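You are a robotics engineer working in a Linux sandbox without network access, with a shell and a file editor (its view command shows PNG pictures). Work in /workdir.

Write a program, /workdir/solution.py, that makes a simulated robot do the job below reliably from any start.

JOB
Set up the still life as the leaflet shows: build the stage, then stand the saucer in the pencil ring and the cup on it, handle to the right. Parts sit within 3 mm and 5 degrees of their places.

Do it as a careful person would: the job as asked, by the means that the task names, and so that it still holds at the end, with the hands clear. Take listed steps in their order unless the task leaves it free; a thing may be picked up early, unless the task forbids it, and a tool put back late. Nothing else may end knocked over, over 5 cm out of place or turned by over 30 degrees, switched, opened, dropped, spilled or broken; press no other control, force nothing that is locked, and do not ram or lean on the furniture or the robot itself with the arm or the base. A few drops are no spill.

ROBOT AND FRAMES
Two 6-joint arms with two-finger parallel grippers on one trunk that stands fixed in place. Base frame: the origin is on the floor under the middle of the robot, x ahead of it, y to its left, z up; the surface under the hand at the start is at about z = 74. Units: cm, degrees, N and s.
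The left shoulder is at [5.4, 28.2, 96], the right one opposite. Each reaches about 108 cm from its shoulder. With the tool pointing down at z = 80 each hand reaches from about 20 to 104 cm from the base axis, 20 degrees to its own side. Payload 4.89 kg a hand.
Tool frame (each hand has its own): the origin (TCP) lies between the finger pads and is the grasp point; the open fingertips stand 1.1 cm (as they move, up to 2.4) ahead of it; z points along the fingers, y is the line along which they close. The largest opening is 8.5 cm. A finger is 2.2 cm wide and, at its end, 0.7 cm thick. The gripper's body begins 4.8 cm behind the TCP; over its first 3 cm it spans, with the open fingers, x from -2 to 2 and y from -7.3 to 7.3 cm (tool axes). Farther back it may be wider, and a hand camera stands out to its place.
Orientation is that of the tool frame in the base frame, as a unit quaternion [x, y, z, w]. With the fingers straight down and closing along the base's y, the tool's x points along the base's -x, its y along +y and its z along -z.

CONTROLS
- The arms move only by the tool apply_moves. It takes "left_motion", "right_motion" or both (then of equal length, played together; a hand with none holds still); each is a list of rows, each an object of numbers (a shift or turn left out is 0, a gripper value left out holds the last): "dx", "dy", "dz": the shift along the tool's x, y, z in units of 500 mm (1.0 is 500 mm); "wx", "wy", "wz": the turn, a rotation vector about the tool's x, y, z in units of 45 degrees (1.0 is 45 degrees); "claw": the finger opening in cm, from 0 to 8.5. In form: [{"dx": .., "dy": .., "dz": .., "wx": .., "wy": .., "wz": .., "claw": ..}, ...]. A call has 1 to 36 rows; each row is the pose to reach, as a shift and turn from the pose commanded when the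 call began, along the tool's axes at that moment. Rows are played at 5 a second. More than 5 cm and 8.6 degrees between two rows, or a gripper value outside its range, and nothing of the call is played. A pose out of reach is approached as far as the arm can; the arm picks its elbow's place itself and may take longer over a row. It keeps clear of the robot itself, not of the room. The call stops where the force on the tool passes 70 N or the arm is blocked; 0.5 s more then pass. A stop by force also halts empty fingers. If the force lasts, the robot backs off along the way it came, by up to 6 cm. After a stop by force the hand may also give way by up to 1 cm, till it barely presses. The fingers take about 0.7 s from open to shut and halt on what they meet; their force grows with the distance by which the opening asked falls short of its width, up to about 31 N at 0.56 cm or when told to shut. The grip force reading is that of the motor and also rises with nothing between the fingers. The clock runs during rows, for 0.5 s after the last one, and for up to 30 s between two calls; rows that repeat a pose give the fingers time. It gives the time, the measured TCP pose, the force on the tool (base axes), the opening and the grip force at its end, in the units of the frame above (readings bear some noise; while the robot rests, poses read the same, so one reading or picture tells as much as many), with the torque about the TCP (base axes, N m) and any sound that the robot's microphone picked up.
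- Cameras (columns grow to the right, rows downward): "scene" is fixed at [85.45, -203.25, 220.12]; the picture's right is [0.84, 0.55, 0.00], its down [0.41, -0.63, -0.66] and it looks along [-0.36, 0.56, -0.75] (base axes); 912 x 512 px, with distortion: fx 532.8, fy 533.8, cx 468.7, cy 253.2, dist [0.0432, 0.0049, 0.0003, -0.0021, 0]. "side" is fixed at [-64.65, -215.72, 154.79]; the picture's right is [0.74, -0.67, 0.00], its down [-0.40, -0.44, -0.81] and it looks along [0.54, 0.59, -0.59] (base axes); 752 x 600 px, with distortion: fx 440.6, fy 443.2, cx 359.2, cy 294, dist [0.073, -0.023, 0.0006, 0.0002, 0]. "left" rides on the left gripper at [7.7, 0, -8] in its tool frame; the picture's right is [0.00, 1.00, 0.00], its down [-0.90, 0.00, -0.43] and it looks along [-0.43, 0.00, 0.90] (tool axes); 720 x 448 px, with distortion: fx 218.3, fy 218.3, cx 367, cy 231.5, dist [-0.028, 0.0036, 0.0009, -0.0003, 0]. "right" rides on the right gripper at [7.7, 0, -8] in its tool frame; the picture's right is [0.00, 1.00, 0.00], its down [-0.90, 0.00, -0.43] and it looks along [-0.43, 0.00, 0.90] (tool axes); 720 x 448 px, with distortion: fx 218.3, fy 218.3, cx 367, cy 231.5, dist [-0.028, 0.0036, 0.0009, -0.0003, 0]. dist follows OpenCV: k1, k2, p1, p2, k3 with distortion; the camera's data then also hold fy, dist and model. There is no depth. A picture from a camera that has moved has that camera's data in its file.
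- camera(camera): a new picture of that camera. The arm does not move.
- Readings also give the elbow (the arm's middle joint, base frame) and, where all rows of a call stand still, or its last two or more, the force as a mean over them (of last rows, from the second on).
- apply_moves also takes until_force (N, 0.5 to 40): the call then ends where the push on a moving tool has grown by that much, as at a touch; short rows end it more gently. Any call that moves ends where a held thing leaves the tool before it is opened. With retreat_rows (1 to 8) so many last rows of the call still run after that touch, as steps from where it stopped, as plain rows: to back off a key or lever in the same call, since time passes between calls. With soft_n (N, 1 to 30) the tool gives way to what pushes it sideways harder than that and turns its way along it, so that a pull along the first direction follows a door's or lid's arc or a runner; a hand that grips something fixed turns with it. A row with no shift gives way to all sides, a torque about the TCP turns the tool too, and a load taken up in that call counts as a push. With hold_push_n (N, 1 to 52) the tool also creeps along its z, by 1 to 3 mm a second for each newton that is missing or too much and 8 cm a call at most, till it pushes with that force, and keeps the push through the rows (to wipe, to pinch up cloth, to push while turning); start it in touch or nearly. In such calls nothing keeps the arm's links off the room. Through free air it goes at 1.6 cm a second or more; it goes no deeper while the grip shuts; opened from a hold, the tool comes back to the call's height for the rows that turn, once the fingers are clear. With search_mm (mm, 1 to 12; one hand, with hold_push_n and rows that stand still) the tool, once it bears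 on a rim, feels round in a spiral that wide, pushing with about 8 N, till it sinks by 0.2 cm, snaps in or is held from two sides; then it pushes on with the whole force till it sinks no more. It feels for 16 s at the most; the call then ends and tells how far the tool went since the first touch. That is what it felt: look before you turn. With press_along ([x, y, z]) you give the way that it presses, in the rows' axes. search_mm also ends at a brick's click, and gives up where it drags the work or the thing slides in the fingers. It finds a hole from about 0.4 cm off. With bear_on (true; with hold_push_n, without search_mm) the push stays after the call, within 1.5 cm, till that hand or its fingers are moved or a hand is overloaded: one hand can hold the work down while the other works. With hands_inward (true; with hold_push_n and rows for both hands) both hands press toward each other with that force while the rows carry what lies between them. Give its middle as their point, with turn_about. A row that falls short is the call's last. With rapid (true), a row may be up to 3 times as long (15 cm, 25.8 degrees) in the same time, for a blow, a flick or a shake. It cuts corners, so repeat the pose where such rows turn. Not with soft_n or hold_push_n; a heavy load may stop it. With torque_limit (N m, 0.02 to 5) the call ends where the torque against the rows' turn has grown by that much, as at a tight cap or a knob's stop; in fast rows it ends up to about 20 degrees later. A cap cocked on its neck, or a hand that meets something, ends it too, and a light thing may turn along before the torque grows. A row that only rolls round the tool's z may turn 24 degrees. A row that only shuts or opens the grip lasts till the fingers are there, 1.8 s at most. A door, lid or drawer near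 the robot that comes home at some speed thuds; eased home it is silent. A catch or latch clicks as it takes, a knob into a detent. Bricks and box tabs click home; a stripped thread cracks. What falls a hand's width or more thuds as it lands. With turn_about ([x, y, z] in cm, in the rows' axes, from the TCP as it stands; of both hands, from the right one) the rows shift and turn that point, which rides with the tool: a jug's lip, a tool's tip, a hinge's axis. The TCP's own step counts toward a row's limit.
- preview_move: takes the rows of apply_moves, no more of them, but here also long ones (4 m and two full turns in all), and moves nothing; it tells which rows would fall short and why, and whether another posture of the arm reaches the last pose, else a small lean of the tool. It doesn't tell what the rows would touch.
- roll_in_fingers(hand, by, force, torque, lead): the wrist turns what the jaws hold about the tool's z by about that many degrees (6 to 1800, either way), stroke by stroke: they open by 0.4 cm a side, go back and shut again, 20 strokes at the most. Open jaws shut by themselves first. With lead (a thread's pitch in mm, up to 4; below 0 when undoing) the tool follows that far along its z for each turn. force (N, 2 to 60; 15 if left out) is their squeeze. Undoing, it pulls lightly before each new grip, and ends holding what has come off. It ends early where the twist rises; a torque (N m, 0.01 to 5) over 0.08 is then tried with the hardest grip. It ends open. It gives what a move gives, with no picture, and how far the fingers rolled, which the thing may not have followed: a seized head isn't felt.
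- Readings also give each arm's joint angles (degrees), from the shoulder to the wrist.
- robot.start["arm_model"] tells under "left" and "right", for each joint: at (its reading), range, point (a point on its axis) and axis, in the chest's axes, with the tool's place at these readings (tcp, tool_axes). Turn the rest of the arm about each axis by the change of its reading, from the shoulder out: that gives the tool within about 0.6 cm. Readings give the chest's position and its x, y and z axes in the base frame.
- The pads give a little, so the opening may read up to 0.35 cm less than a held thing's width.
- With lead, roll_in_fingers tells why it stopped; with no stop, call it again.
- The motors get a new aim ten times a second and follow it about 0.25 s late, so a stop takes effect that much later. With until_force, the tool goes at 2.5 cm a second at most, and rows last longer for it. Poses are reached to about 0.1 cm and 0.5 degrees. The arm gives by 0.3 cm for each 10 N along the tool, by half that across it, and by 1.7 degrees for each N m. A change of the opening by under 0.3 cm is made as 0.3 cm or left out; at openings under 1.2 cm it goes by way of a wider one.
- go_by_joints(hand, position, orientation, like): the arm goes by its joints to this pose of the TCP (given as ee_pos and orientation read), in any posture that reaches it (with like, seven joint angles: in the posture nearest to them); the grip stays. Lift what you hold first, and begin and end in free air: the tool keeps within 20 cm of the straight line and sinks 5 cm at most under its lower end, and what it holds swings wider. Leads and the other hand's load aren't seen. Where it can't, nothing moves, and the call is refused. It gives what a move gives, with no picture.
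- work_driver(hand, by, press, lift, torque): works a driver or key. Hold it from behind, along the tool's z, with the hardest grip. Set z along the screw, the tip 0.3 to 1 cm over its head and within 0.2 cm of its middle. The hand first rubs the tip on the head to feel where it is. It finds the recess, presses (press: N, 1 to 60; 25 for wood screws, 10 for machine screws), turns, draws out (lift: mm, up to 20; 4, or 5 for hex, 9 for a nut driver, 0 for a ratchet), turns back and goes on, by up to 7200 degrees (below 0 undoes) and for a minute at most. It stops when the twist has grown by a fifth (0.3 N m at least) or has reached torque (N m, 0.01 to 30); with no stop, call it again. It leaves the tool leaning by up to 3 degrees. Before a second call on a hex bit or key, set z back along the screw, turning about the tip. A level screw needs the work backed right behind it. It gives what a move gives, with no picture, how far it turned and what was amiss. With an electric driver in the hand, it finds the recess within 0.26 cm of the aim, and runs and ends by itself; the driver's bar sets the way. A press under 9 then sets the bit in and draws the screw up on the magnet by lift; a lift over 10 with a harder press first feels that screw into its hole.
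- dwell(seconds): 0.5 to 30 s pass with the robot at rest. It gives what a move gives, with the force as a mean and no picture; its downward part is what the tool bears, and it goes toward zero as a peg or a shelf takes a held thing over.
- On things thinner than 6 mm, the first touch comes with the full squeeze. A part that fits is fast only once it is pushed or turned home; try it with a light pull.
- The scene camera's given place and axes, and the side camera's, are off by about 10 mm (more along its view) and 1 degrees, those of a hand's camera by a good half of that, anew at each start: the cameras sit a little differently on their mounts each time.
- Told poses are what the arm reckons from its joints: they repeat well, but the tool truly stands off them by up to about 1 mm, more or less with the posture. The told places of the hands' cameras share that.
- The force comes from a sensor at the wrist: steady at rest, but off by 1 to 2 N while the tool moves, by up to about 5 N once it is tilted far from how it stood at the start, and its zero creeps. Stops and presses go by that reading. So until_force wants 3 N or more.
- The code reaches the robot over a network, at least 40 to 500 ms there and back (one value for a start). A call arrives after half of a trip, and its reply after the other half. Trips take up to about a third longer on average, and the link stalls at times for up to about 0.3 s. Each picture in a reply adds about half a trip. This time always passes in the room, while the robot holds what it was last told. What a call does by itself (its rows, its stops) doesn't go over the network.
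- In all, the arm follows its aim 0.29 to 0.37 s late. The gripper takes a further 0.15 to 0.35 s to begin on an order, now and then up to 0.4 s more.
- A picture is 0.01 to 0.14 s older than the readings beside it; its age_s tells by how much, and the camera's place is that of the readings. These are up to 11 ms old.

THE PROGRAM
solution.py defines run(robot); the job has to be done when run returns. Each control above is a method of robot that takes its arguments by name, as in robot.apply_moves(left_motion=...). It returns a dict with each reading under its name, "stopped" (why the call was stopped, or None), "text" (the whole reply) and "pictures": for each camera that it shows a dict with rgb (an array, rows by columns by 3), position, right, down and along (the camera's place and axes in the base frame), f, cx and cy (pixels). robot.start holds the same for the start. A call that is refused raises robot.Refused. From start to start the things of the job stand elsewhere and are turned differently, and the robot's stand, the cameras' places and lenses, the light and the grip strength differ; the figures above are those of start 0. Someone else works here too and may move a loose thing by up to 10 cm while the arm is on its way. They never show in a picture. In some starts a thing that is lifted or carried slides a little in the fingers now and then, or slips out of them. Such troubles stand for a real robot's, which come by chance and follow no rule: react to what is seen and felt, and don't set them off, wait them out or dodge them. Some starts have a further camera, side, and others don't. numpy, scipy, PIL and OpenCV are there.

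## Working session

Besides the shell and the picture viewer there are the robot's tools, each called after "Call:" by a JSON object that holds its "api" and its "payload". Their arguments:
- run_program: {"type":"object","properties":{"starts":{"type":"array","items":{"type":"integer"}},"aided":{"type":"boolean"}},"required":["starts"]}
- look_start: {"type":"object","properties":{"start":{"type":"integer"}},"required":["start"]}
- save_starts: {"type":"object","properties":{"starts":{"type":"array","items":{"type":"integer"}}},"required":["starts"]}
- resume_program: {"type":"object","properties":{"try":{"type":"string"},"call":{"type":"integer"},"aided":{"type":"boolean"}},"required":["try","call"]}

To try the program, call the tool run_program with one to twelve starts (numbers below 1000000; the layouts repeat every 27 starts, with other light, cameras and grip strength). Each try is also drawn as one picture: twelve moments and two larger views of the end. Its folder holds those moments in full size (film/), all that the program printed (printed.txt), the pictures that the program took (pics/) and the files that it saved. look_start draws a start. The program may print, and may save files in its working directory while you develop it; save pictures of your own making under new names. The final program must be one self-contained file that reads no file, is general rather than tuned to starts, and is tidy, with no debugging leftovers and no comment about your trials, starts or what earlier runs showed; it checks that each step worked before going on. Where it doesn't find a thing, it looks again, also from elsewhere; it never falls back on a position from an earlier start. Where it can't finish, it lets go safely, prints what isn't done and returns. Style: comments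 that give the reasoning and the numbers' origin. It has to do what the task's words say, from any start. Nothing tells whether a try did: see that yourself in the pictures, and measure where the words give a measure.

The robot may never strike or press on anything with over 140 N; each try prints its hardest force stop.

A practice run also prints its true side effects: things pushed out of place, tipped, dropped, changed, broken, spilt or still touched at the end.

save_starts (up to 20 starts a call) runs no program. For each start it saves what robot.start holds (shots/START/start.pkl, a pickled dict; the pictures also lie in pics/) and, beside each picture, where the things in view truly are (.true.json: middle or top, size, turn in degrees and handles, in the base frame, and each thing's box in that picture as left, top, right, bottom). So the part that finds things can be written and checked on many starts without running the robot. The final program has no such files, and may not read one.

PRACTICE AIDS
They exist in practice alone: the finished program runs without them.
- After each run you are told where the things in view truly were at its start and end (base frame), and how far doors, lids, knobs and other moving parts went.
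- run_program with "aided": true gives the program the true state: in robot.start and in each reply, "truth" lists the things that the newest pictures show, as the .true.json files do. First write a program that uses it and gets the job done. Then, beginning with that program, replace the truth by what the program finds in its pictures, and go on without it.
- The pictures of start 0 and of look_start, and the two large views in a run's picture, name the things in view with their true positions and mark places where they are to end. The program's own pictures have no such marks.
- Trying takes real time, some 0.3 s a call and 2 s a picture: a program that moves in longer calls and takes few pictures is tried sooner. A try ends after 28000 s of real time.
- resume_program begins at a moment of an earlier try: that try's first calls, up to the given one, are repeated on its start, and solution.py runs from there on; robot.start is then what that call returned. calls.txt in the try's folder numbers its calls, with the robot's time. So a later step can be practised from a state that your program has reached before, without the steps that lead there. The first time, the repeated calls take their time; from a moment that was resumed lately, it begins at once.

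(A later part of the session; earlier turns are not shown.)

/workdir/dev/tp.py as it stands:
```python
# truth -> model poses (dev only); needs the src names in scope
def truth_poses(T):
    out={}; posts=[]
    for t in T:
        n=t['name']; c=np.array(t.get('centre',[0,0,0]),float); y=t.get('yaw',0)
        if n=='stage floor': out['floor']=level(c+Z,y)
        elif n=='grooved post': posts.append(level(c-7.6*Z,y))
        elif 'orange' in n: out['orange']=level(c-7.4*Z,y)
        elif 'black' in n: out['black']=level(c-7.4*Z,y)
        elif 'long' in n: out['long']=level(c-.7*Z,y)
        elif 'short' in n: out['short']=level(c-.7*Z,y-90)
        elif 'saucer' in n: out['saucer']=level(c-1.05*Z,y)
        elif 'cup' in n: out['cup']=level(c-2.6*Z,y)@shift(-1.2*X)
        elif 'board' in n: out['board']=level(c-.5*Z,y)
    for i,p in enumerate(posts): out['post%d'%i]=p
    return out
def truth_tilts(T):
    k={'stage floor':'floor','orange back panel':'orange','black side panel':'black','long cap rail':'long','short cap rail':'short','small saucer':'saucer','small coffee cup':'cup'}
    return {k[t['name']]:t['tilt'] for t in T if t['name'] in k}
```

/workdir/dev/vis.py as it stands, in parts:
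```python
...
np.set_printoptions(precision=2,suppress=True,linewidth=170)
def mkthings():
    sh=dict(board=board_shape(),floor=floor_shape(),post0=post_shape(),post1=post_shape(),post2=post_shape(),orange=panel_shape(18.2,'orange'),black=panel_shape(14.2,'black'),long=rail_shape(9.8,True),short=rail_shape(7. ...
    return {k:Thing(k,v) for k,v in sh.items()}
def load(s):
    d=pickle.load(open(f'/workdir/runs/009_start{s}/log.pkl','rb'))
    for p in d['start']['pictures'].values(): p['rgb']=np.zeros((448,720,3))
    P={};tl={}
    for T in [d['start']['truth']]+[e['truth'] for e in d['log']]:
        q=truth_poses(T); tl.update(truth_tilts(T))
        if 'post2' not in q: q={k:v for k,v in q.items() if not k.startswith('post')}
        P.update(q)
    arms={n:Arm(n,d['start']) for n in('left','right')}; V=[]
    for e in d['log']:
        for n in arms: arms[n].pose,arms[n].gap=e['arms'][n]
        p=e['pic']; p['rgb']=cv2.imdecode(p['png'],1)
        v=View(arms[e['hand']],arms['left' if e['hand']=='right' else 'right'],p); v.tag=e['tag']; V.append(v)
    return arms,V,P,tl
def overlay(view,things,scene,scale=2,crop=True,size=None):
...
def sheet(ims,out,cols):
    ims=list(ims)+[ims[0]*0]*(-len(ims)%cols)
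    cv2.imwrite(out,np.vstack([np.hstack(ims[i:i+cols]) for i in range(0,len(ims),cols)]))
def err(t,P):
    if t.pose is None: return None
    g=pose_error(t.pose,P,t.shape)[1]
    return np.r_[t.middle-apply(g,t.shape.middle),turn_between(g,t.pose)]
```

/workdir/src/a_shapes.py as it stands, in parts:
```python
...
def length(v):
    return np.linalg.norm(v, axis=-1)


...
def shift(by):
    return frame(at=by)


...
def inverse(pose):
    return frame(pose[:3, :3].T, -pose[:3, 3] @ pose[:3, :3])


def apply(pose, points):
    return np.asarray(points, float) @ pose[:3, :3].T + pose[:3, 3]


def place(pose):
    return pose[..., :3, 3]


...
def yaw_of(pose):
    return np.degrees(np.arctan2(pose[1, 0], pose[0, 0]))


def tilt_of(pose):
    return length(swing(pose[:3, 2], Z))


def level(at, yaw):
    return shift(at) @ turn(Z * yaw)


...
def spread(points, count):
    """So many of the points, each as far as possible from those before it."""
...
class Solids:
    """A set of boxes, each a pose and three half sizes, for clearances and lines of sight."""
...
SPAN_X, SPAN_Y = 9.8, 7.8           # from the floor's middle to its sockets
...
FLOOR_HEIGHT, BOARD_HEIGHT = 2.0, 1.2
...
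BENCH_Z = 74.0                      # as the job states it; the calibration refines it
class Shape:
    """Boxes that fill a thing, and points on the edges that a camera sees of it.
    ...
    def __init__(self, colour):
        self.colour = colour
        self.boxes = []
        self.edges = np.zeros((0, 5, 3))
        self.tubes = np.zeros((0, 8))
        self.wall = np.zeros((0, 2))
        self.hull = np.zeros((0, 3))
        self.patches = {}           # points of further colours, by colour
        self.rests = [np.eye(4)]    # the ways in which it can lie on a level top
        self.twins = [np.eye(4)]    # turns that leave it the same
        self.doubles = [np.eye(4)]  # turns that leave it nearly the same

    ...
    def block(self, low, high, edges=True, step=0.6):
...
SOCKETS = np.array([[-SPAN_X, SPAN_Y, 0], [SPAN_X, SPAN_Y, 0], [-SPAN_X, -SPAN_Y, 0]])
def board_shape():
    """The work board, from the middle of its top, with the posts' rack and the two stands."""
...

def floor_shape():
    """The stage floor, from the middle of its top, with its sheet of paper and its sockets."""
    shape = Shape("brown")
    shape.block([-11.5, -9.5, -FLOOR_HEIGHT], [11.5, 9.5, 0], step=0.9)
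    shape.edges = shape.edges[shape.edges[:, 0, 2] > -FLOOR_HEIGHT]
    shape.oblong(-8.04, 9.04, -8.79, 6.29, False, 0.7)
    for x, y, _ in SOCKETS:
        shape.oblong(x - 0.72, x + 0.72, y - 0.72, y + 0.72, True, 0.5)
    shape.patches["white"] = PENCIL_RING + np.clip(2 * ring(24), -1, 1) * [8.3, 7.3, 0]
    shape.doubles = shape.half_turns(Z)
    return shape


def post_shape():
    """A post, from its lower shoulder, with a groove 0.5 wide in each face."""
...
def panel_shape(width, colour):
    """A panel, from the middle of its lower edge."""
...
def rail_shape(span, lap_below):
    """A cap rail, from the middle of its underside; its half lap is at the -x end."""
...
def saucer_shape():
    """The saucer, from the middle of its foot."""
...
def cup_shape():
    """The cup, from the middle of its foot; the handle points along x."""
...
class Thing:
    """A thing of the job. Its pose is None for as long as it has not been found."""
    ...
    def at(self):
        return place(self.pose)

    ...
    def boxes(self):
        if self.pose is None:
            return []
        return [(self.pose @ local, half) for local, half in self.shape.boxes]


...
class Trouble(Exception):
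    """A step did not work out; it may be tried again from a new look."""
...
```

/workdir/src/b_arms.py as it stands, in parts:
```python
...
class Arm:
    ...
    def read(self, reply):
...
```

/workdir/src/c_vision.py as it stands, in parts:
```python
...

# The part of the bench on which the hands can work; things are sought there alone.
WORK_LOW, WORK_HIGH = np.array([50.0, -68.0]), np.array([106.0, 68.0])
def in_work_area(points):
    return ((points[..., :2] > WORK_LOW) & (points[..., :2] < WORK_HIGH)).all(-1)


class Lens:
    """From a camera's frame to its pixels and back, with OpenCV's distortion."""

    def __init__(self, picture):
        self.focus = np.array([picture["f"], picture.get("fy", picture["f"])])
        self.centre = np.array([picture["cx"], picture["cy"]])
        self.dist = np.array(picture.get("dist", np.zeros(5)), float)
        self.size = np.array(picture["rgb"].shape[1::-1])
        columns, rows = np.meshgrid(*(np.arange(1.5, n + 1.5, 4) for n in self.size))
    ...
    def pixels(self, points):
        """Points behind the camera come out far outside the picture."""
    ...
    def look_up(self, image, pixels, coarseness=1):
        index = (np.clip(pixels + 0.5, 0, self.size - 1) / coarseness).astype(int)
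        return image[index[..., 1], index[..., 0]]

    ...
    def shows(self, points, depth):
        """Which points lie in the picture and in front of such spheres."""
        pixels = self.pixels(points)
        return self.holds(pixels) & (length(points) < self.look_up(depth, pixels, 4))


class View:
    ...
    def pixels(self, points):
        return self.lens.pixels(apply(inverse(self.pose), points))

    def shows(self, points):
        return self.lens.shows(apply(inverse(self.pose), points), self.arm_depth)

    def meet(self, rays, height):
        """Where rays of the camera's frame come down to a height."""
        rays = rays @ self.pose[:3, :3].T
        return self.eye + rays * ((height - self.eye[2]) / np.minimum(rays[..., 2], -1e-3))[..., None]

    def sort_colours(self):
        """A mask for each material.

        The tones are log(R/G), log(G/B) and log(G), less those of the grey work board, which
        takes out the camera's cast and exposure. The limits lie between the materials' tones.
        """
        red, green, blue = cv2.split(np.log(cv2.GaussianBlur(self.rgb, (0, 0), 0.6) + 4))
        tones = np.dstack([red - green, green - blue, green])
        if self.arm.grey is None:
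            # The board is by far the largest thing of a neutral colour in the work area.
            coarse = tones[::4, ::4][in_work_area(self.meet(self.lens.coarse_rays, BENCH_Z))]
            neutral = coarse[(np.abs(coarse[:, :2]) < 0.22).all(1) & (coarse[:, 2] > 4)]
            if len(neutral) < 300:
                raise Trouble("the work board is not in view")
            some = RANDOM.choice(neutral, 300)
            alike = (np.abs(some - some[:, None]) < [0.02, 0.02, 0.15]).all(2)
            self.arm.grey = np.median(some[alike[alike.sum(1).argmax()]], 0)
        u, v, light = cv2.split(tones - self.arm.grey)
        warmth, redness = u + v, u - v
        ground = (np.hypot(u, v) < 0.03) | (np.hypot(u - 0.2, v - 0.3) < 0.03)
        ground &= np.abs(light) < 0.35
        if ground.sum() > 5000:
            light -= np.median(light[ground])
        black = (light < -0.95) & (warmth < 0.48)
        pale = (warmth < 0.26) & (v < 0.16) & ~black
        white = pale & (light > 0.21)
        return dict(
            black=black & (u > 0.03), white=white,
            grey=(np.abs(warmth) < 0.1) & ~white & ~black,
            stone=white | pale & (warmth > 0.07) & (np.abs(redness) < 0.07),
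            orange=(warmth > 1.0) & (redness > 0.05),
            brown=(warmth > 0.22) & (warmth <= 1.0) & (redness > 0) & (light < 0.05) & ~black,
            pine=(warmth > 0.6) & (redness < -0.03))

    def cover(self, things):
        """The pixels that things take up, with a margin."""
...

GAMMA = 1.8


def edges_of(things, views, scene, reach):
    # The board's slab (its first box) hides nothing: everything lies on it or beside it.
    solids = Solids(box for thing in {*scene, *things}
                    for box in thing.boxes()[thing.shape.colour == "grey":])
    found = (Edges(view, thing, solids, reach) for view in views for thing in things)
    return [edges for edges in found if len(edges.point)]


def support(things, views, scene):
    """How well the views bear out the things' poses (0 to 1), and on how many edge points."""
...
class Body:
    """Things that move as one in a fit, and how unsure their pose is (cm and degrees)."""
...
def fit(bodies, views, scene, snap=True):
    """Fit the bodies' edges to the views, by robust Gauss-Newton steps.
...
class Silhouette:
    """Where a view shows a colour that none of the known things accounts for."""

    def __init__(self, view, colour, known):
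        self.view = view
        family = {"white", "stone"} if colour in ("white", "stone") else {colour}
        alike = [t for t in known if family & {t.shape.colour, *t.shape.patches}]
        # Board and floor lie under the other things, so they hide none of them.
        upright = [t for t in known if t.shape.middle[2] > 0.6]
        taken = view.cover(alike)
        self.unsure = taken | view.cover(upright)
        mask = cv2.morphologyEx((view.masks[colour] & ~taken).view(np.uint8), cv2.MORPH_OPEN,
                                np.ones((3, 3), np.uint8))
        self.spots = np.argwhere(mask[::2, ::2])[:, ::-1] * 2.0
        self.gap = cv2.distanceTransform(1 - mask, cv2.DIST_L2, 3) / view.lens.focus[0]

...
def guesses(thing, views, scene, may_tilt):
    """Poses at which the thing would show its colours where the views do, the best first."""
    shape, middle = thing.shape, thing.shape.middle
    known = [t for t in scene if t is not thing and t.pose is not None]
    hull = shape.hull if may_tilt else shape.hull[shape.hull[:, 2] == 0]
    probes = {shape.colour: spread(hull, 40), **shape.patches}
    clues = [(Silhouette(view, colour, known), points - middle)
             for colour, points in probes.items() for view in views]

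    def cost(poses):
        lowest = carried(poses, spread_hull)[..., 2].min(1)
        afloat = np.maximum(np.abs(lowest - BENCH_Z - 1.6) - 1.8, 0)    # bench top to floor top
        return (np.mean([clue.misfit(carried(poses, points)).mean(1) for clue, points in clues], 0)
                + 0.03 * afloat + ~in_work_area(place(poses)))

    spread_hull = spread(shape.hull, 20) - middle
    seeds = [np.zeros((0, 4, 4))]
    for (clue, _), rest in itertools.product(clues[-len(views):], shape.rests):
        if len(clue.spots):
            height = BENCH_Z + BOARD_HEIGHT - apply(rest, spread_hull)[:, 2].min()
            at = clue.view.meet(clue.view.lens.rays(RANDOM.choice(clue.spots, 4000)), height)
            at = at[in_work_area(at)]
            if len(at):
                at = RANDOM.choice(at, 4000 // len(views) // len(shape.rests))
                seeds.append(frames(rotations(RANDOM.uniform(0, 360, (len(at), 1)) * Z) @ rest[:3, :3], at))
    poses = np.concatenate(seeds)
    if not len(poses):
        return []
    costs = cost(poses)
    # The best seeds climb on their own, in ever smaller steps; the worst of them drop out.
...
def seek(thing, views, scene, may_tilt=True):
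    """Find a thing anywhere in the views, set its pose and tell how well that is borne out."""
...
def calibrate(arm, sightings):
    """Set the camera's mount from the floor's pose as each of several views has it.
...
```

View /tmp/v/a.png

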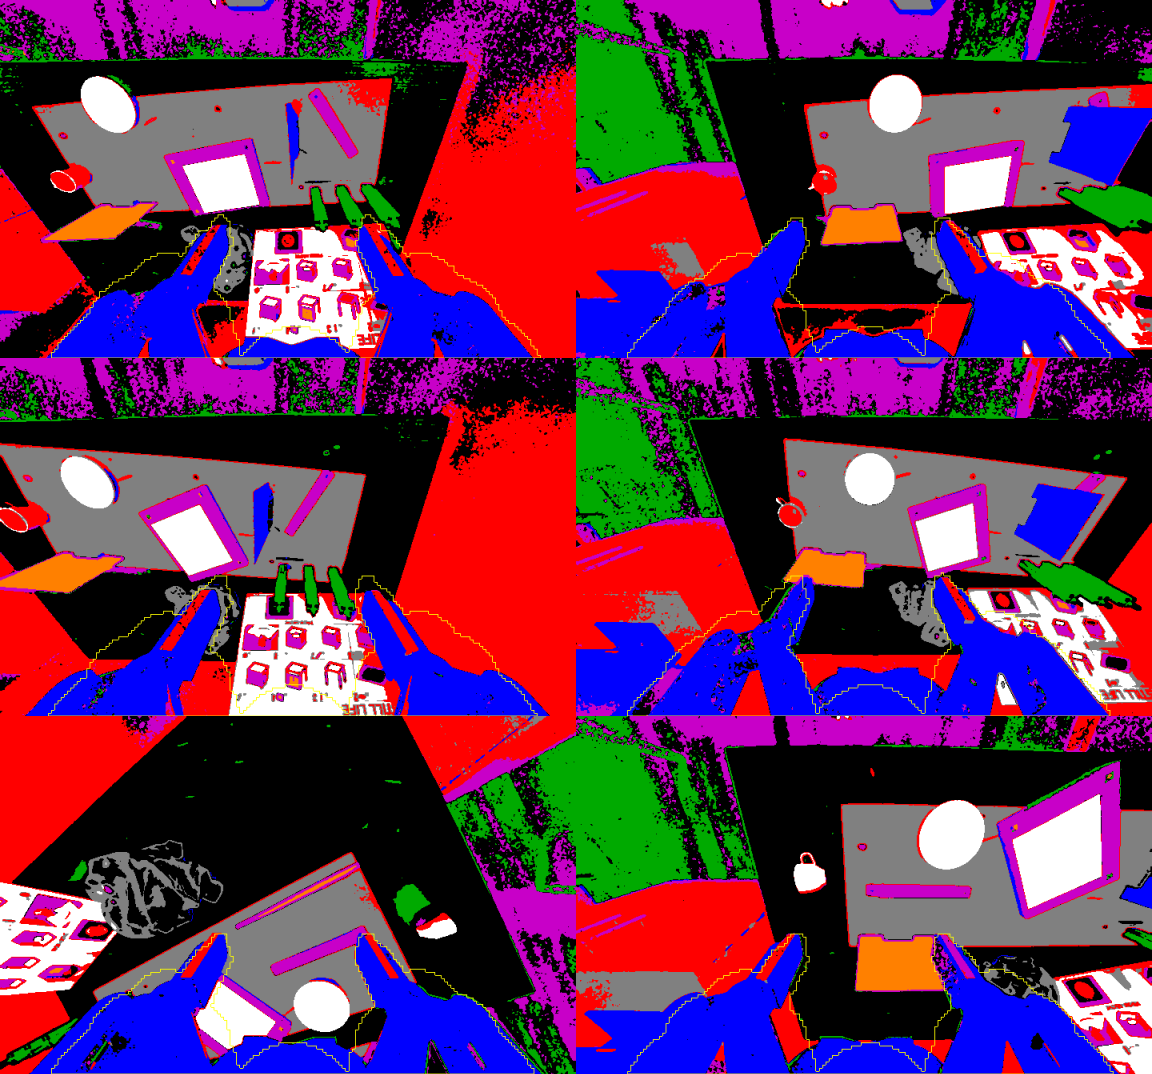

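```bash
cd /workdir; python3 - <<'E'
s=open('src/a_shapes.py').read()
s=s.replace('''def floor_shape():''','''def backdrop_shape():
    """The room behind the board that is left to the shirt and the leaning leaflet."""
    shape = Shape("any")
    shape.block([-52, 22, -BOARD_HEIGHT], [17, 30, 8.5], edges=False)
    shape.block([-52, 30, -BOARD_HEIGHT], [-4, 45, 26], edges=False)
    shape.block([-4, 30, -BOARD_HEIGHT], [17, 45, 9], edges=False)
    return shape


def floor_shape():''')
open('src/a_shapes.py','w').write(s)
s=open('src/c_vision.py').read()
a=s.index('# The part of the bench'); b=s.index('class Lens')
s=s[:a]+'GAMMA = 1.8     # from grey levels to light, as the cameras\' blurred edges show it\n\n\n'+s[b:]
s=s.replace('GAMMA = 1.8\n\n\ndef edges_of','def edges_of')
s=s.replace('''            # The board is by far the largest thing of a neutral colour in the work area.
            coarse = tones[::4, ::4][in_work_area(self.meet(self.lens.coarse_rays, BENCH_Z))]
''','''            # The board is by far the largest thing of a neutral colour under the hand.
            below = self.meet(self.lens.coarse_rays, BENCH_Z) - place(self.arm.pose)
            coarse = tones[::4, ::4][length(below[..., :2]) < 28]
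''')
s=s.replace('''            grey=(np.abs(warmth) < 0.1) & ~white & ~black,
            stone=white | pale & (warmth > 0.07)''','''            bench=(np.abs(warmth - 0.5) < 0.14) & (redness < -0.06) & (light > -0.6),
            grey=(np.abs(warmth) < 0.1) & (np.abs(redness) < 0.07) & ~white & ~black,
            stone=white | pale & (warmth > 0.085)''')
a=s.index('def edges_of'); b=s.index('    found = (Edges')
s=s[:a]+'''def edges_of(things, views, scene, reach):
    solids = scene.screens()
'''+s[b:]
a=s.index('    def __init__(self, view, colour, known)'); b=s.index('        mask = cv2.morphologyEx((view')
s=s[:a]+'''    def __init__(self, view, colour, scene, sought):
        self.view = view
        known = [t for t in scene.known() if t is not sought]
        family = {"any", "white", "stone"} if colour in ("white", "stone") else {"any", colour}
        alike = [t for t in known if family & {t.shape.colour, *t.shape.patches}]
        taken = view.cover(alike) | ~view.cover([scene.bench])
        self.unsure = taken | view.cover(t for t in known if t in scene.parts)
'''+s[b:]
s=s.replace('''    known = [t for t in scene if t is not thing and t.pose is not None]
    hull = shape.hull if may_tilt else shape.hull[shape.hull[:, 2] == 0]
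    probes = {shape.colour: spread(hull, 40), **shape.patches}
    clues = [(Silhouette(view, colour, known), points - middle)''','''    probes = {shape.colour: spread(shape.hull, 40), **shape.patches}
    clues = [(Silhouette(view, colour, scene, thing), points - middle)''')
s=s.replace('~in_work_area(place(poses))','~scene.on_bench(place(poses))').replace('at[in_work_area(at)]','at[scene.on_bench(at)]')
s+='''def rectangle(views, colours, allowed=None):
    """The rectangle on the bench's level that holds all large patches of some colours.

    Its pose has the long side as x, toward the robot's right.
    """
    x, y = np.mgrid[30:140, -100:100]
    grid = np.dstack([x, y, np.full(x.shape, BENCH_Z + BOARD_HEIGHT / 2)])
    image = np.any([view.lens.look_up(view.masks[colour], view.pixels(grid)) & view.shows(grid)
                    for view in views for colour in colours], 0)
    if allowed:
        image &= allowed(grid)
    image = cv2.morphologyEx(image.view(np.uint8), cv2.MORPH_OPEN, np.ones((3, 3), np.uint8))
    _, labels, stats, _ = cv2.connectedComponentsWithStats(image)
    large = (labels > 0) & (stats[labels, cv2.CC_STAT_AREA] > (40 if allowed else 400))
    if large.sum() < 800:
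        raise Trouble("the bench and the work board are not in view")
    corners = cv2.boxPoints(cv2.minAreaRect(grid[large][:, :2].astype(np.float32)))
    short, long = sorted([corners[1] - corners[0], corners[2] - corners[1]], key=length)
    yaw = np.degrees(np.arctan2(long[1], long[0])) % 180 - 180
    return level([*corners.mean(0), BENCH_Z], yaw), length(long) / 2, length(short) / 2


class Scene:
    """All that stands before the robot, as far as it has been found."""

    def __init__(self):
        self.bench = Thing("bench", Shape("bench"))
        self.board = Thing("work board", board_shape())
        self.backdrop = Thing("shirt and leaflet", backdrop_shape())
        self.floor = Thing("stage floor", floor_shape())
        self.posts = [Thing("post", post_shape()) for _ in SOCKETS]
        self.back_panel = Thing("orange back panel", panel_shape(18.2, "orange"))
        self.side_panel = Thing("black side panel", panel_shape(14.2, "black"))
        self.long_rail = Thing("long cap rail", rail_shape(SPAN_X, lap_below=True))
        self.short_rail = Thing("short cap rail", rail_shape(SPAN_Y, lap_below=False))
        self.saucer = Thing("saucer", saucer_shape())
        self.cup = Thing("cup", cup_shape())
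        self.parts = [*self.posts, self.back_panel, self.side_panel, self.long_rail,
                      self.short_rail, self.saucer, self.cup]

    def known(self):
        things = [self.bench, self.board, self.backdrop, self.floor, *self.parts]
        return [thing for thing in things if thing.pose is not None]

    def screens(self):
        """What can hide an edge: all but the slabs of bench and board, which lie under all."""
        return Solids(box for thing in self.known() if thing is not self.backdrop
                      for box in thing.boxes()[thing in (self.bench, self.board):])

    def on_bench(self, points, margin=0.0):
        local = apply(inverse(self.bench.pose), points)[..., :2]
        return (np.abs(local) < self.bench.shape.boxes[0][1][:2] - margin).all(-1)

    def find_ground(self, views):
        self.bench.pose, half_x, half_y = rectangle(views, ["bench", "grey"])
        self.bench.shape = Shape("bench")
        self.bench.shape.block([-half_x, -half_y, -4], [half_x, half_y, 0], edges=False)
        self.board.pose = shift(BOARD_HEIGHT * Z) @ rectangle(views, ["grey"], self.on_bench)[0]
        fit([Body([self.board], 1.5, 0.3, 0, 1.5)], views, self)
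        self.backdrop.pose = self.board.pose


'''
open('src/c_vision.py','w').write(s)
s=open('dev/vis.py').read()
a=s.index('def mkthings'); b=s.index('def load')
s=s[:a]+'''def mkthings():
    c=Scene()
    return c,dict(board=c.board,floor=c.floor,post0=c.posts[0],post1=c.posts[1],post2=c.posts[2],orange=c.back_panel,black=c.side_panel,long=c.long_rail,short=c.short_rail,saucer=c.saucer,cup=c.cup)
'''+s[b:]
open('dev/vis.py','w').write(s)
E
cat > /tmp/t1.py <<'E'
exec(open('/workdir/dev/vis.py').read())
for s in map(int,sys.argv[1:]):
    arms,V,P,tl=load(s); sc,T=mkthings(); t0=time.time()
    sc.find_ground(V[:2])
    q=seek(T['floor'],V[:2],sc,False)
    print(s,'bench',sc.bench.at[:2],round(yaw_of(sc.bench.pose),1),sc.bench.shape.boxes[0][1][:2],'board',err(T['board'],P['board'])[[0,1,2,5]],'floor',round(q,2))
    for a in arms.values():
        S=[];F=T['floor']; p0=F.pose; qs=[]
        for v in V:
            if v.arm is a and v.tag=='cal':
                F.pose=p0; q,=fit([Body([F],.8,.8,1,1.5)],[v],sc); S.append((v,F.pose)); qs.append(q)
        F.pose,e=calibrate(a,S)
        print('  ',a.name,round(min(qs),2),round(max(e),2),err(F,P['floor'])[[0,1,2,5]],end='')
    print()
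    pickle.dump(({n:a.mount for n,a in arms.items()},T['floor'].pose),open(f'/tmp/cal{s}.pkl','wb'))
E
export OMP_NUM_THREADS=1; python3 /tmp/t1.py 27 28 30 35 37 38 39 40 41 42 46 48
```

```text
27 bench [98.5  1.5] -90.0 [61.5 40.5] board [-0.03 -0.14  0.03 -0.53] floor 0.32
   left 0.3 1.75 [  2.16   1.91   0.26 -87.36]   right 0.32 7.6 [  1.81   2.23  -0.95 -90.91]
28 bench [ 98. -19.] -90.0 [81. 41.] board [ 10.12 -34.33   0.05  18.04] floor 0.57
   left 0.73 0.11 [-0.02 -0.04  0.02  0.39]   right 0.83 0.12 [-0.02  0.03  0.02  0.34]
30 bench [ 98.5 -19. ] -90.0 [81.  40.5] board [  7.37 -32.2    0.    15.05] floor 0.82
   left 0.85 0.13 [-0.01 -0.01  0.09 -0.34]   right 0.83 0.18 [ 0.02 -0.01  0.01 -0.2 ]
35 bench [98.  -6.5] -90.0 [67.5 41. ] board [ -0.19 -19.59  -0.33  -0.02] floor 0.87
   left 0.84 0.12 [ 0.04 -0.11 -0.03 -0.33]   right 0.8 0.08 [-0.01 -0.04  0.   -0.37]
37 bench [101.  -16.5] -90.0 [83.5 38. ] board [ 10.58 -33.1    0.02  15.01] floor 0.73
   left 0.82 0.16 [ 0.05 -0.08  0.17  0.07]   right 0.83 0.11 [ 0.1  -0.04  0.    0.25]
38 bench [98. -4.] -90.0 [62. 41.] board [ 0.02 -0.62 -0.33 -0.51] floor 0.83
   left 0.83 0.1 [-0.05 -0.01 -0.    0.33]   right 0.85 0.23 [ 0.07  0.   -0.04  0.47]
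39 bench [98.5 -2.5] -90.0 [62.5 40.5] board [ 0.5   0.51  0.22 -0.18] floor 0.66
   left 0.8 0.09 [-0.06 -0.04  0.03 -0.27]   right 0.82 0.12 [-0.    0.02  0.01 -0.51]
40 bench [ 98.  -17.5] -90.0 [82.5 41. ] board [  6.39 -35.83  -0.07  19.71] floor 0.83
   left 0.85 0.11 [-0.01 -0.19  0.07  0.09]   right 0.8 0.13 [ 0.04 -0.19  0.06  0.43]
41 bench [ 98. -20.] -90.0 [80. 41.] board [  6.28 -31.03  -0.11  14.5 ] floor 0.79
   left 0.84 0.21 [-0.09 -0.11  0.05  0.67]   right 0.79 0.13 [-0.   -0.07  0.02  0.59]
42 bench [ 98.5 -19. ] -90.0 [81.  40.5] board [  7.75 -32.26  -0.08  17.86] floor 0.56
   left 0.77 0.1 [ 0.   -0.03  0.09  0.22]   right 0.82 0.11 [ 0.09 -0.1   0.03  0.46]
46 bench [ 98.5 -12.5] -90.0 [70.5 40.5] board [  0.65 -20.82  -0.01  11.32] floor 0.74
   left 0.85 0.14 [ 0.01  0.08 -0.05 -0.12]   right 0.83 0.11 [-0.01  0.07  0.03 -0.09]
48 bench [ 98.5 -17. ] -90.0 [83.  40.5] board [  9.86 -36.09  -0.01  18.84] floor 0.84
   left 0.84 0.14 [ 0.12 -0.04 -0.02  0.2 ]   right 0.8 0.1 [ 0.03  0.01 -0.    0.2 ]
```

```bash
cd /workdir; python3 - <<'E'
s=open('src/c_vision.py').read()
s=s.replace('def rectangle(views, colours, allowed=None):','def rectangle(views, colour, allowed=None):').replace('all large patches of some colours','all large patches of a colour')
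s=s.replace('''                    for view in views for colour in colours], 0)''','''                    for view in views], 0)''')
s=s.replace('> (40 if allowed else 400))','> 60)').replace('rectangle(views, ["bench", "grey"])','rectangle(views, "bench")').replace('rectangle(views, ["grey"], self.on_bench)','rectangle(views, "grey", self.on_bench)').replace('image &= allowed(grid)','image &= allowed(grid, margin=3)')
open('src/c_vision.py','w').write(s)
E
export OMP_NUM_THREADS=1; python3 /tmp/t1.py 27 28 30 35 37 38 39 40 41 42 46 48 | grep bench
cat > /tmp/t2.py <<'E'
exec(open('/workdir/dev/vis.py').read())
arms,V,P,tl=load(27); sc,T=mkthings(); sc.find_ground(V[:2]); ims=[]
for v in V[:2]:
    c=Silhouette(v,'brown',sc,sc.floor); im=v.rgb[:,:,::-1].astype(np.uint8); im[c.unsure]//=2; im[c.gap==0]=(255,0,255); ims.append(im)
sheet(ims,'/tmp/v/a.png',2)
for k in range(3): print([round(yaw_of(g)) for g in guesses(sc.floor,V[:2],sc,False)])
E
python3 /tmp/t2.py
```

```text
27 bench [98.5  1.5] -90.0 [61.5 40.5] board [-0.03 -0.14  0.03 -0.53] floor 0.32
28 bench [98.  1.] -90.0 [61. 41.] board [-0.64  0.19  0.08  0.9 ] floor 0.57
30 bench [98.5  0.5] -90.0 [61.5 40.5] board [-0.09 -0.53 -0.52  0.51] floor 0.82
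35 bench [98.  0.] -90.0 [61. 41.] board [-0.4  -1.2  -0.45 -0.33] floor 0.88
37 bench [101.    6.5] -90.0 [60.5 38. ] board [ 0.2   0.22 -0.51  0.33] floor 0.7
38 bench [98. -4.] -90.0 [62. 41.] board [ 0.02 -0.62 -0.33 -0.51] floor 0.84
39 bench [98.5 -2.5] -90.0 [62.5 40.5] board [ 0.44  0.24 -0.2  -0.17] floor 0.66
40 bench [98.  -0.5] -90.0 [62.5 41. ] board [-0.31 -0.18  0.1  -0.86] floor 0.84
41 bench [98. -1.] -90.0 [61. 41.] board [-0.34 -1.29 -0.24 -0.36] floor 0.81
42 bench [98.5  0.5] -90.0 [61.5 40.5] board [-0.06 -0.28 -0.05 -0.04] floor 0.56
46 bench [98.5 -4.5] -90.0 [62.5 40.5] board [-0.15 -0.84  0.61 -0.25] floor 0.75
48 bench [98.5  5. ] -90.0 [61.  40.5] board [ 0.18 -0.45 -0.06  0.71] floor 0.84
[11, 11, 11, 11, 11, 11, 12, 11, 5, 5, 6, 4]
[11, 11, 11, 11, 11, 12, 12, 11, 11, 12, 13, 12]
[11, 11, 11, 11, 11, 11, 12, 12, 12, 12, 12, 6]
```

View /tmp/v/a.png

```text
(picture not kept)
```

```bash
cd /workdir; python3 - <<'E'
s=open('src/a_shapes.py').read()
s=s.replace('''    shape.patches["white"] =''','''    # The wood shows at three sides of the paper; at the front it is too narrow to be sure of.
    corners = np.array([[-1, -1, 0], [-1, 1, 0], [1, 1, 0], [1, -1, 0]]) * [10.8, 8.8, 0]
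    shape.patches["brown"] = np.linspace(corners[:-1], corners[1:], 9).reshape(-1, 3)
    shape.patches["white"] =''')
s=s.replace("# points of further colours, by colour","# points that show a colour, where the hull will not do")
open('src/a_shapes.py','w').write(s)
E
export OMP_NUM_THREADS=1; python3 /tmp/t1.py 27
cat > /tmp/t2.py <<'E'
exec(open('/workdir/dev/vis.py').read())
for s,k in((27,'long'),(46,'long'),(40,'long'),(41,'long'),(48,'long'),(35,'short')):
  arms,V,P,tl=load(s)
  for v in ([V[0],V[16]] if k=='long' else [V[1],V[8]]):
    px=v.pixels(apply(P[k],np.outer([-6,-2,2,6],X)+.7*Z)); c=np.log(v.lens.look_up(v.rgb,px)+4); t=np.c_[c[:,0]-c[:,1],c[:,1]-c[:,2],c[:,1]]-v.arm.grey
    print(s,t[:,0]+t[:,1],t[:,0]-t[:,1],t[:,2])
arms,V,P,tl=load(38); v=V[16]; c=np.log(v.rgb[240:262:5,510]+4); t=np.c_[c[:,0]-c[:,1],c[:,1]-c[:,2],c[:,1]]-v.arm.grey;print('shadow',t[:,0]+t[:,1],t[:,0]-t[:,1],t[:,2])
E
python3 /tmp/t2.py
```

```text
27 bench [98.5  1.5] -90.0 [61.5 40.5] board [-0.03 -0.14  0.03 -0.53] floor 0.88
   left 0.86 0.09 [-0.11 -0.1   0.05  0.37]   right 0.79 0.09 [-0.04 -0.1   0.07  0.36]
27 [1.38 1.45 1.26 0.93] [ 0.23  0.15 -0.01 -0.05] [-0.84 -0.94 -1.21 -1.06]
27 [0.76 0.8  0.77 0.68] [0.03 0.02 0.03 0.07] [-0.5  -0.62 -0.66 -0.62]
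46 [0.61 0.76 1.18 1.31] [0.11 0.1  0.14 0.18] [-0.7  -1.31 -1.   -0.51]
46 [0.73 0.79 0.74 0.64] [0.05 0.02 0.05 0.07] [-0.61 -0.73 -0.69 -0.64]
40 [1.41 0.71 0.7  0.59] [0.17 0.07 0.06 0.1 ] [-0.86 -0.5  -0.54 -0.45]
40 [0.58 0.6  0.48 0.44] [0.05 0.11 0.06 0.11] [-0.45 -0.65 -0.71 -0.73]
41 [0.68 0.7  0.7  0.71] [0.06 0.05 0.05 0.05] [-0.66 -0.57 -0.58 -0.65]
41 [0.39 0.35 0.36 0.38] [0.14 0.12 0.13 0.12] [-0.41 -0.41 -0.36 -0.4 ]
48 [1.44 1.43 1.48 1.46] [0.21 0.2  0.18 0.14] [-0.97 -0.95 -0.99 -0.97]
48 [0.63 0.56 0.41 0.3 ] [0.09 0.1  0.13 0.1 ] [-0.56 -0.45 -0.36 -0.23]
35 [0.71 0.5  0.46 0.48] [-0.14 -0.11 -0.1  -0.07] [-0.46 -0.18 -0.06 -0.17]
35 [0.64 0.72 0.71 0.75] [0.09 0.05 0.05 0.02] [-0.7  -0.68 -0.59 -0.49]
shadow [0.71 0.69 0.67 0.67 0.65] [-0.13 -0.12 -0.18 -0.15 -0.16] [-0.87 -0.94 -0.98 -1.01 -0.71]
```

```bash
cd /workdir; sed -i 's/(warmth <= 1.0) \& (redness > 0) \&/(warmth <= 1.0) \& (redness > -0.025) \&/; s/pine=(warmth > 0.6) \& (redness < -0.03)/pine=(warmth > 0.6) \& (redness < -0.04)/' src/c_vision.py
cat > /tmp/t3.py <<'E'
exec(open('/workdir/dev/vis.py').read())
ims=[]
for s in map(int,sys.argv[1:]):
    arms,V,P,tl=load(s); sc,T=mkthings(); t0=time.time()
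    M,F=pickle.load(open(f'/tmp/cal{s}.pkl','rb'))
    for n in M: arms[n].mount=M[n]
    sc.find_ground(V[:2]); sc.floor.pose=F
    W=[v for v in V if v.tag!='cal']
    q,=fit([Body([sc.board],1,.3,0,1)],W,sc); B=sc.board.pose; print(s,'board',round(q,2),err(sc.board,P['board'])[[0,1,2,5]])
    for t,x in zip(sc.posts,(-39,-32,-25)): t.pose=B@shift([x,10,2.1])
    sc.back_panel.pose=B@shift([31,12.9,0]); sc.side_panel.pose=B@level([-19.9,-5,0],90)
    for k,t in T.items():
        if k in('board','floor'): continue
        t0=time.time()
        if t.pose is not None: q,=fit([Body([t],.4,.15,2,1.5,t.at)],W,sc)
        else: q=seek(t,W,sc)
        if t.pose is None: print('  ',k,'none'); continue
        p=min([P[f'post{i}'] for i in range(3)],key=lambda p:length(place(p)-t.at)) if 'post' in k else P[k]
        e=err(t,p)
        if k=='saucer': e[3:]=0
        if q<.55 or abs(e[:3]).max()>.25 or abs(e[3:]).max()>3: print('  ',k,round(q,2),e,'tilt',round(tilt_of(t.pose)),tl.get(k),round(time.time()-t0,1))
        if k in('cup','long','short'):
            v=max(W,key=lambda v:support([t],[v],sc)[1]**2/length(v.eye-t.at)); ims.append(overlay(v,[t],sc,4,size=230))
sheet(ims,'/tmp/v/a.png',6)
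E
OMP_NUM_THREADS=1 python3 /tmp/t3.py 27 28 30 35 37 38 39 40
```

```text
27 board 0.51 [-0.06 -0.14 -0.03 -0.21]
   post2 0.55 [-0.07 -0.1   0.06 -0.08  0.2   0.16] tilt 0 None 0.1
   long 0.68 [-0.04 -0.15  0.15  5.9  33.73 -0.35] tilt 34 33 0.9
   short 0.52 [ -0.2    0.08   0.02 -83.44 -65.6   -0.44] tilt 106 0 0.8
   cup 0.52 [ 0.5   0.33  0.35 -0.83 -0.36 36.49] tilt 1 0 0.8
28 board 0.5 [ 0.06 -0.08 -0.15  0.44]
   orange 0.66 [ 0.04 -0.05 -0.26 -0.09  1.61  0.47] tilt 2 2 0.1
   long 0.63 [ 0.15 -0.06  0.53  9.48 39.46  0.53] tilt 41 0 0.9
   short 0.55 [ -0.06  -0.1   -0.03  99.42 115.85  94.72] tilt 116 0 0.6
30 board 0.6 [ 0.02 -0.03 -0.12  0.16]
   post2 0.54 [-0.03  0.03 -0.07 -0.11  0.08 -0.15] tilt 0 None 0.1
   long 0.52 [-0.    0.14 -0.08 74.49 -7.06 -0.35] tilt 75 0 0.9
   short 0.5 [ -0.38   0.23  -0.26 -42.2  -81.66   0.76] tilt 92 0 0.8
   cup 0.31 [  -1.36    0.52    2.79   58.24 -105.56  -94.47] tilt 100 82 0.8
35 board 0.62 [ 0.   -0.06 -0.13 -0.18]
   post1 0.54 [-0.09  0.04 -0.05 -0.07 -0.17 -0.27] tilt 0 None 0.1
   long 0.58 [  -0.01   -0.17    0.67 -136.46   -3.56  116.39] tilt 99 0 0.9
   short 0.73 [-0.04  0.02  0.06 -3.43 38.82  0.25] tilt 39 37 0.9
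   cup 0.37 [-0.44 -0.23 -1.33 65.98 46.45  3.37] tilt 81 0 0.8
37 board 0.51 [ 0.08 -0.08 -0.09  0.18]
   post1 0.53 [ 0.04 -0.1   0.02 -0.15 -0.27 -0.28] tilt 0 None 0.1
   long 0.55 [   0.29   -0.07    0.24 -134.43  -38.39  111.61] tilt 103 0 0.6
   short 0.48 [ -0.03  -0.12  -0.05 109.37   5.34   0.53] tilt 109 0 0.8
38 board 0.58 [ 0.03 -0.06 -0.18  0.1 ]
   long 0.55 [-0.32 -0.14 -0.22  1.01 84.05  0.35] tilt 84 0 0.7
   short 0.53 [  -0.38    0.09   -0.33  126.56  -44.2  -119.5 ] tilt 97 0 0.8
   cup 0.55 [  0.11  -0.02   0.12  82.81 -14.15  22.78] tilt 83 82 0.8
39 board 0.55 [ 0.04 -0.03 -0.16 -0.02]
   long 0.57 [ -0.     0.1   -0.05 -17.12 120.41  -0.54] tilt 122 0 0.7
   short 0.49 [ -0.26   0.03  -0.13 -98.34  98.23 113.67] tilt 101 0 0.8
   cup 0.45 [  0.02   0.15   0.31  46.56 -40.34  12.41] tilt 61 59 0.7
40 board 0.57 [ 0.01 -0.21 -0.11 -0.39]
   long 0.45 [ -16.     59.45    1.78  131.39  -19.44 -114.5 ] tilt 98 0 0.9
   short 0.62 [ 15.96 -59.36  -0.15  56.87  -5.05 169.4 ] tilt 37 0 0.9
```

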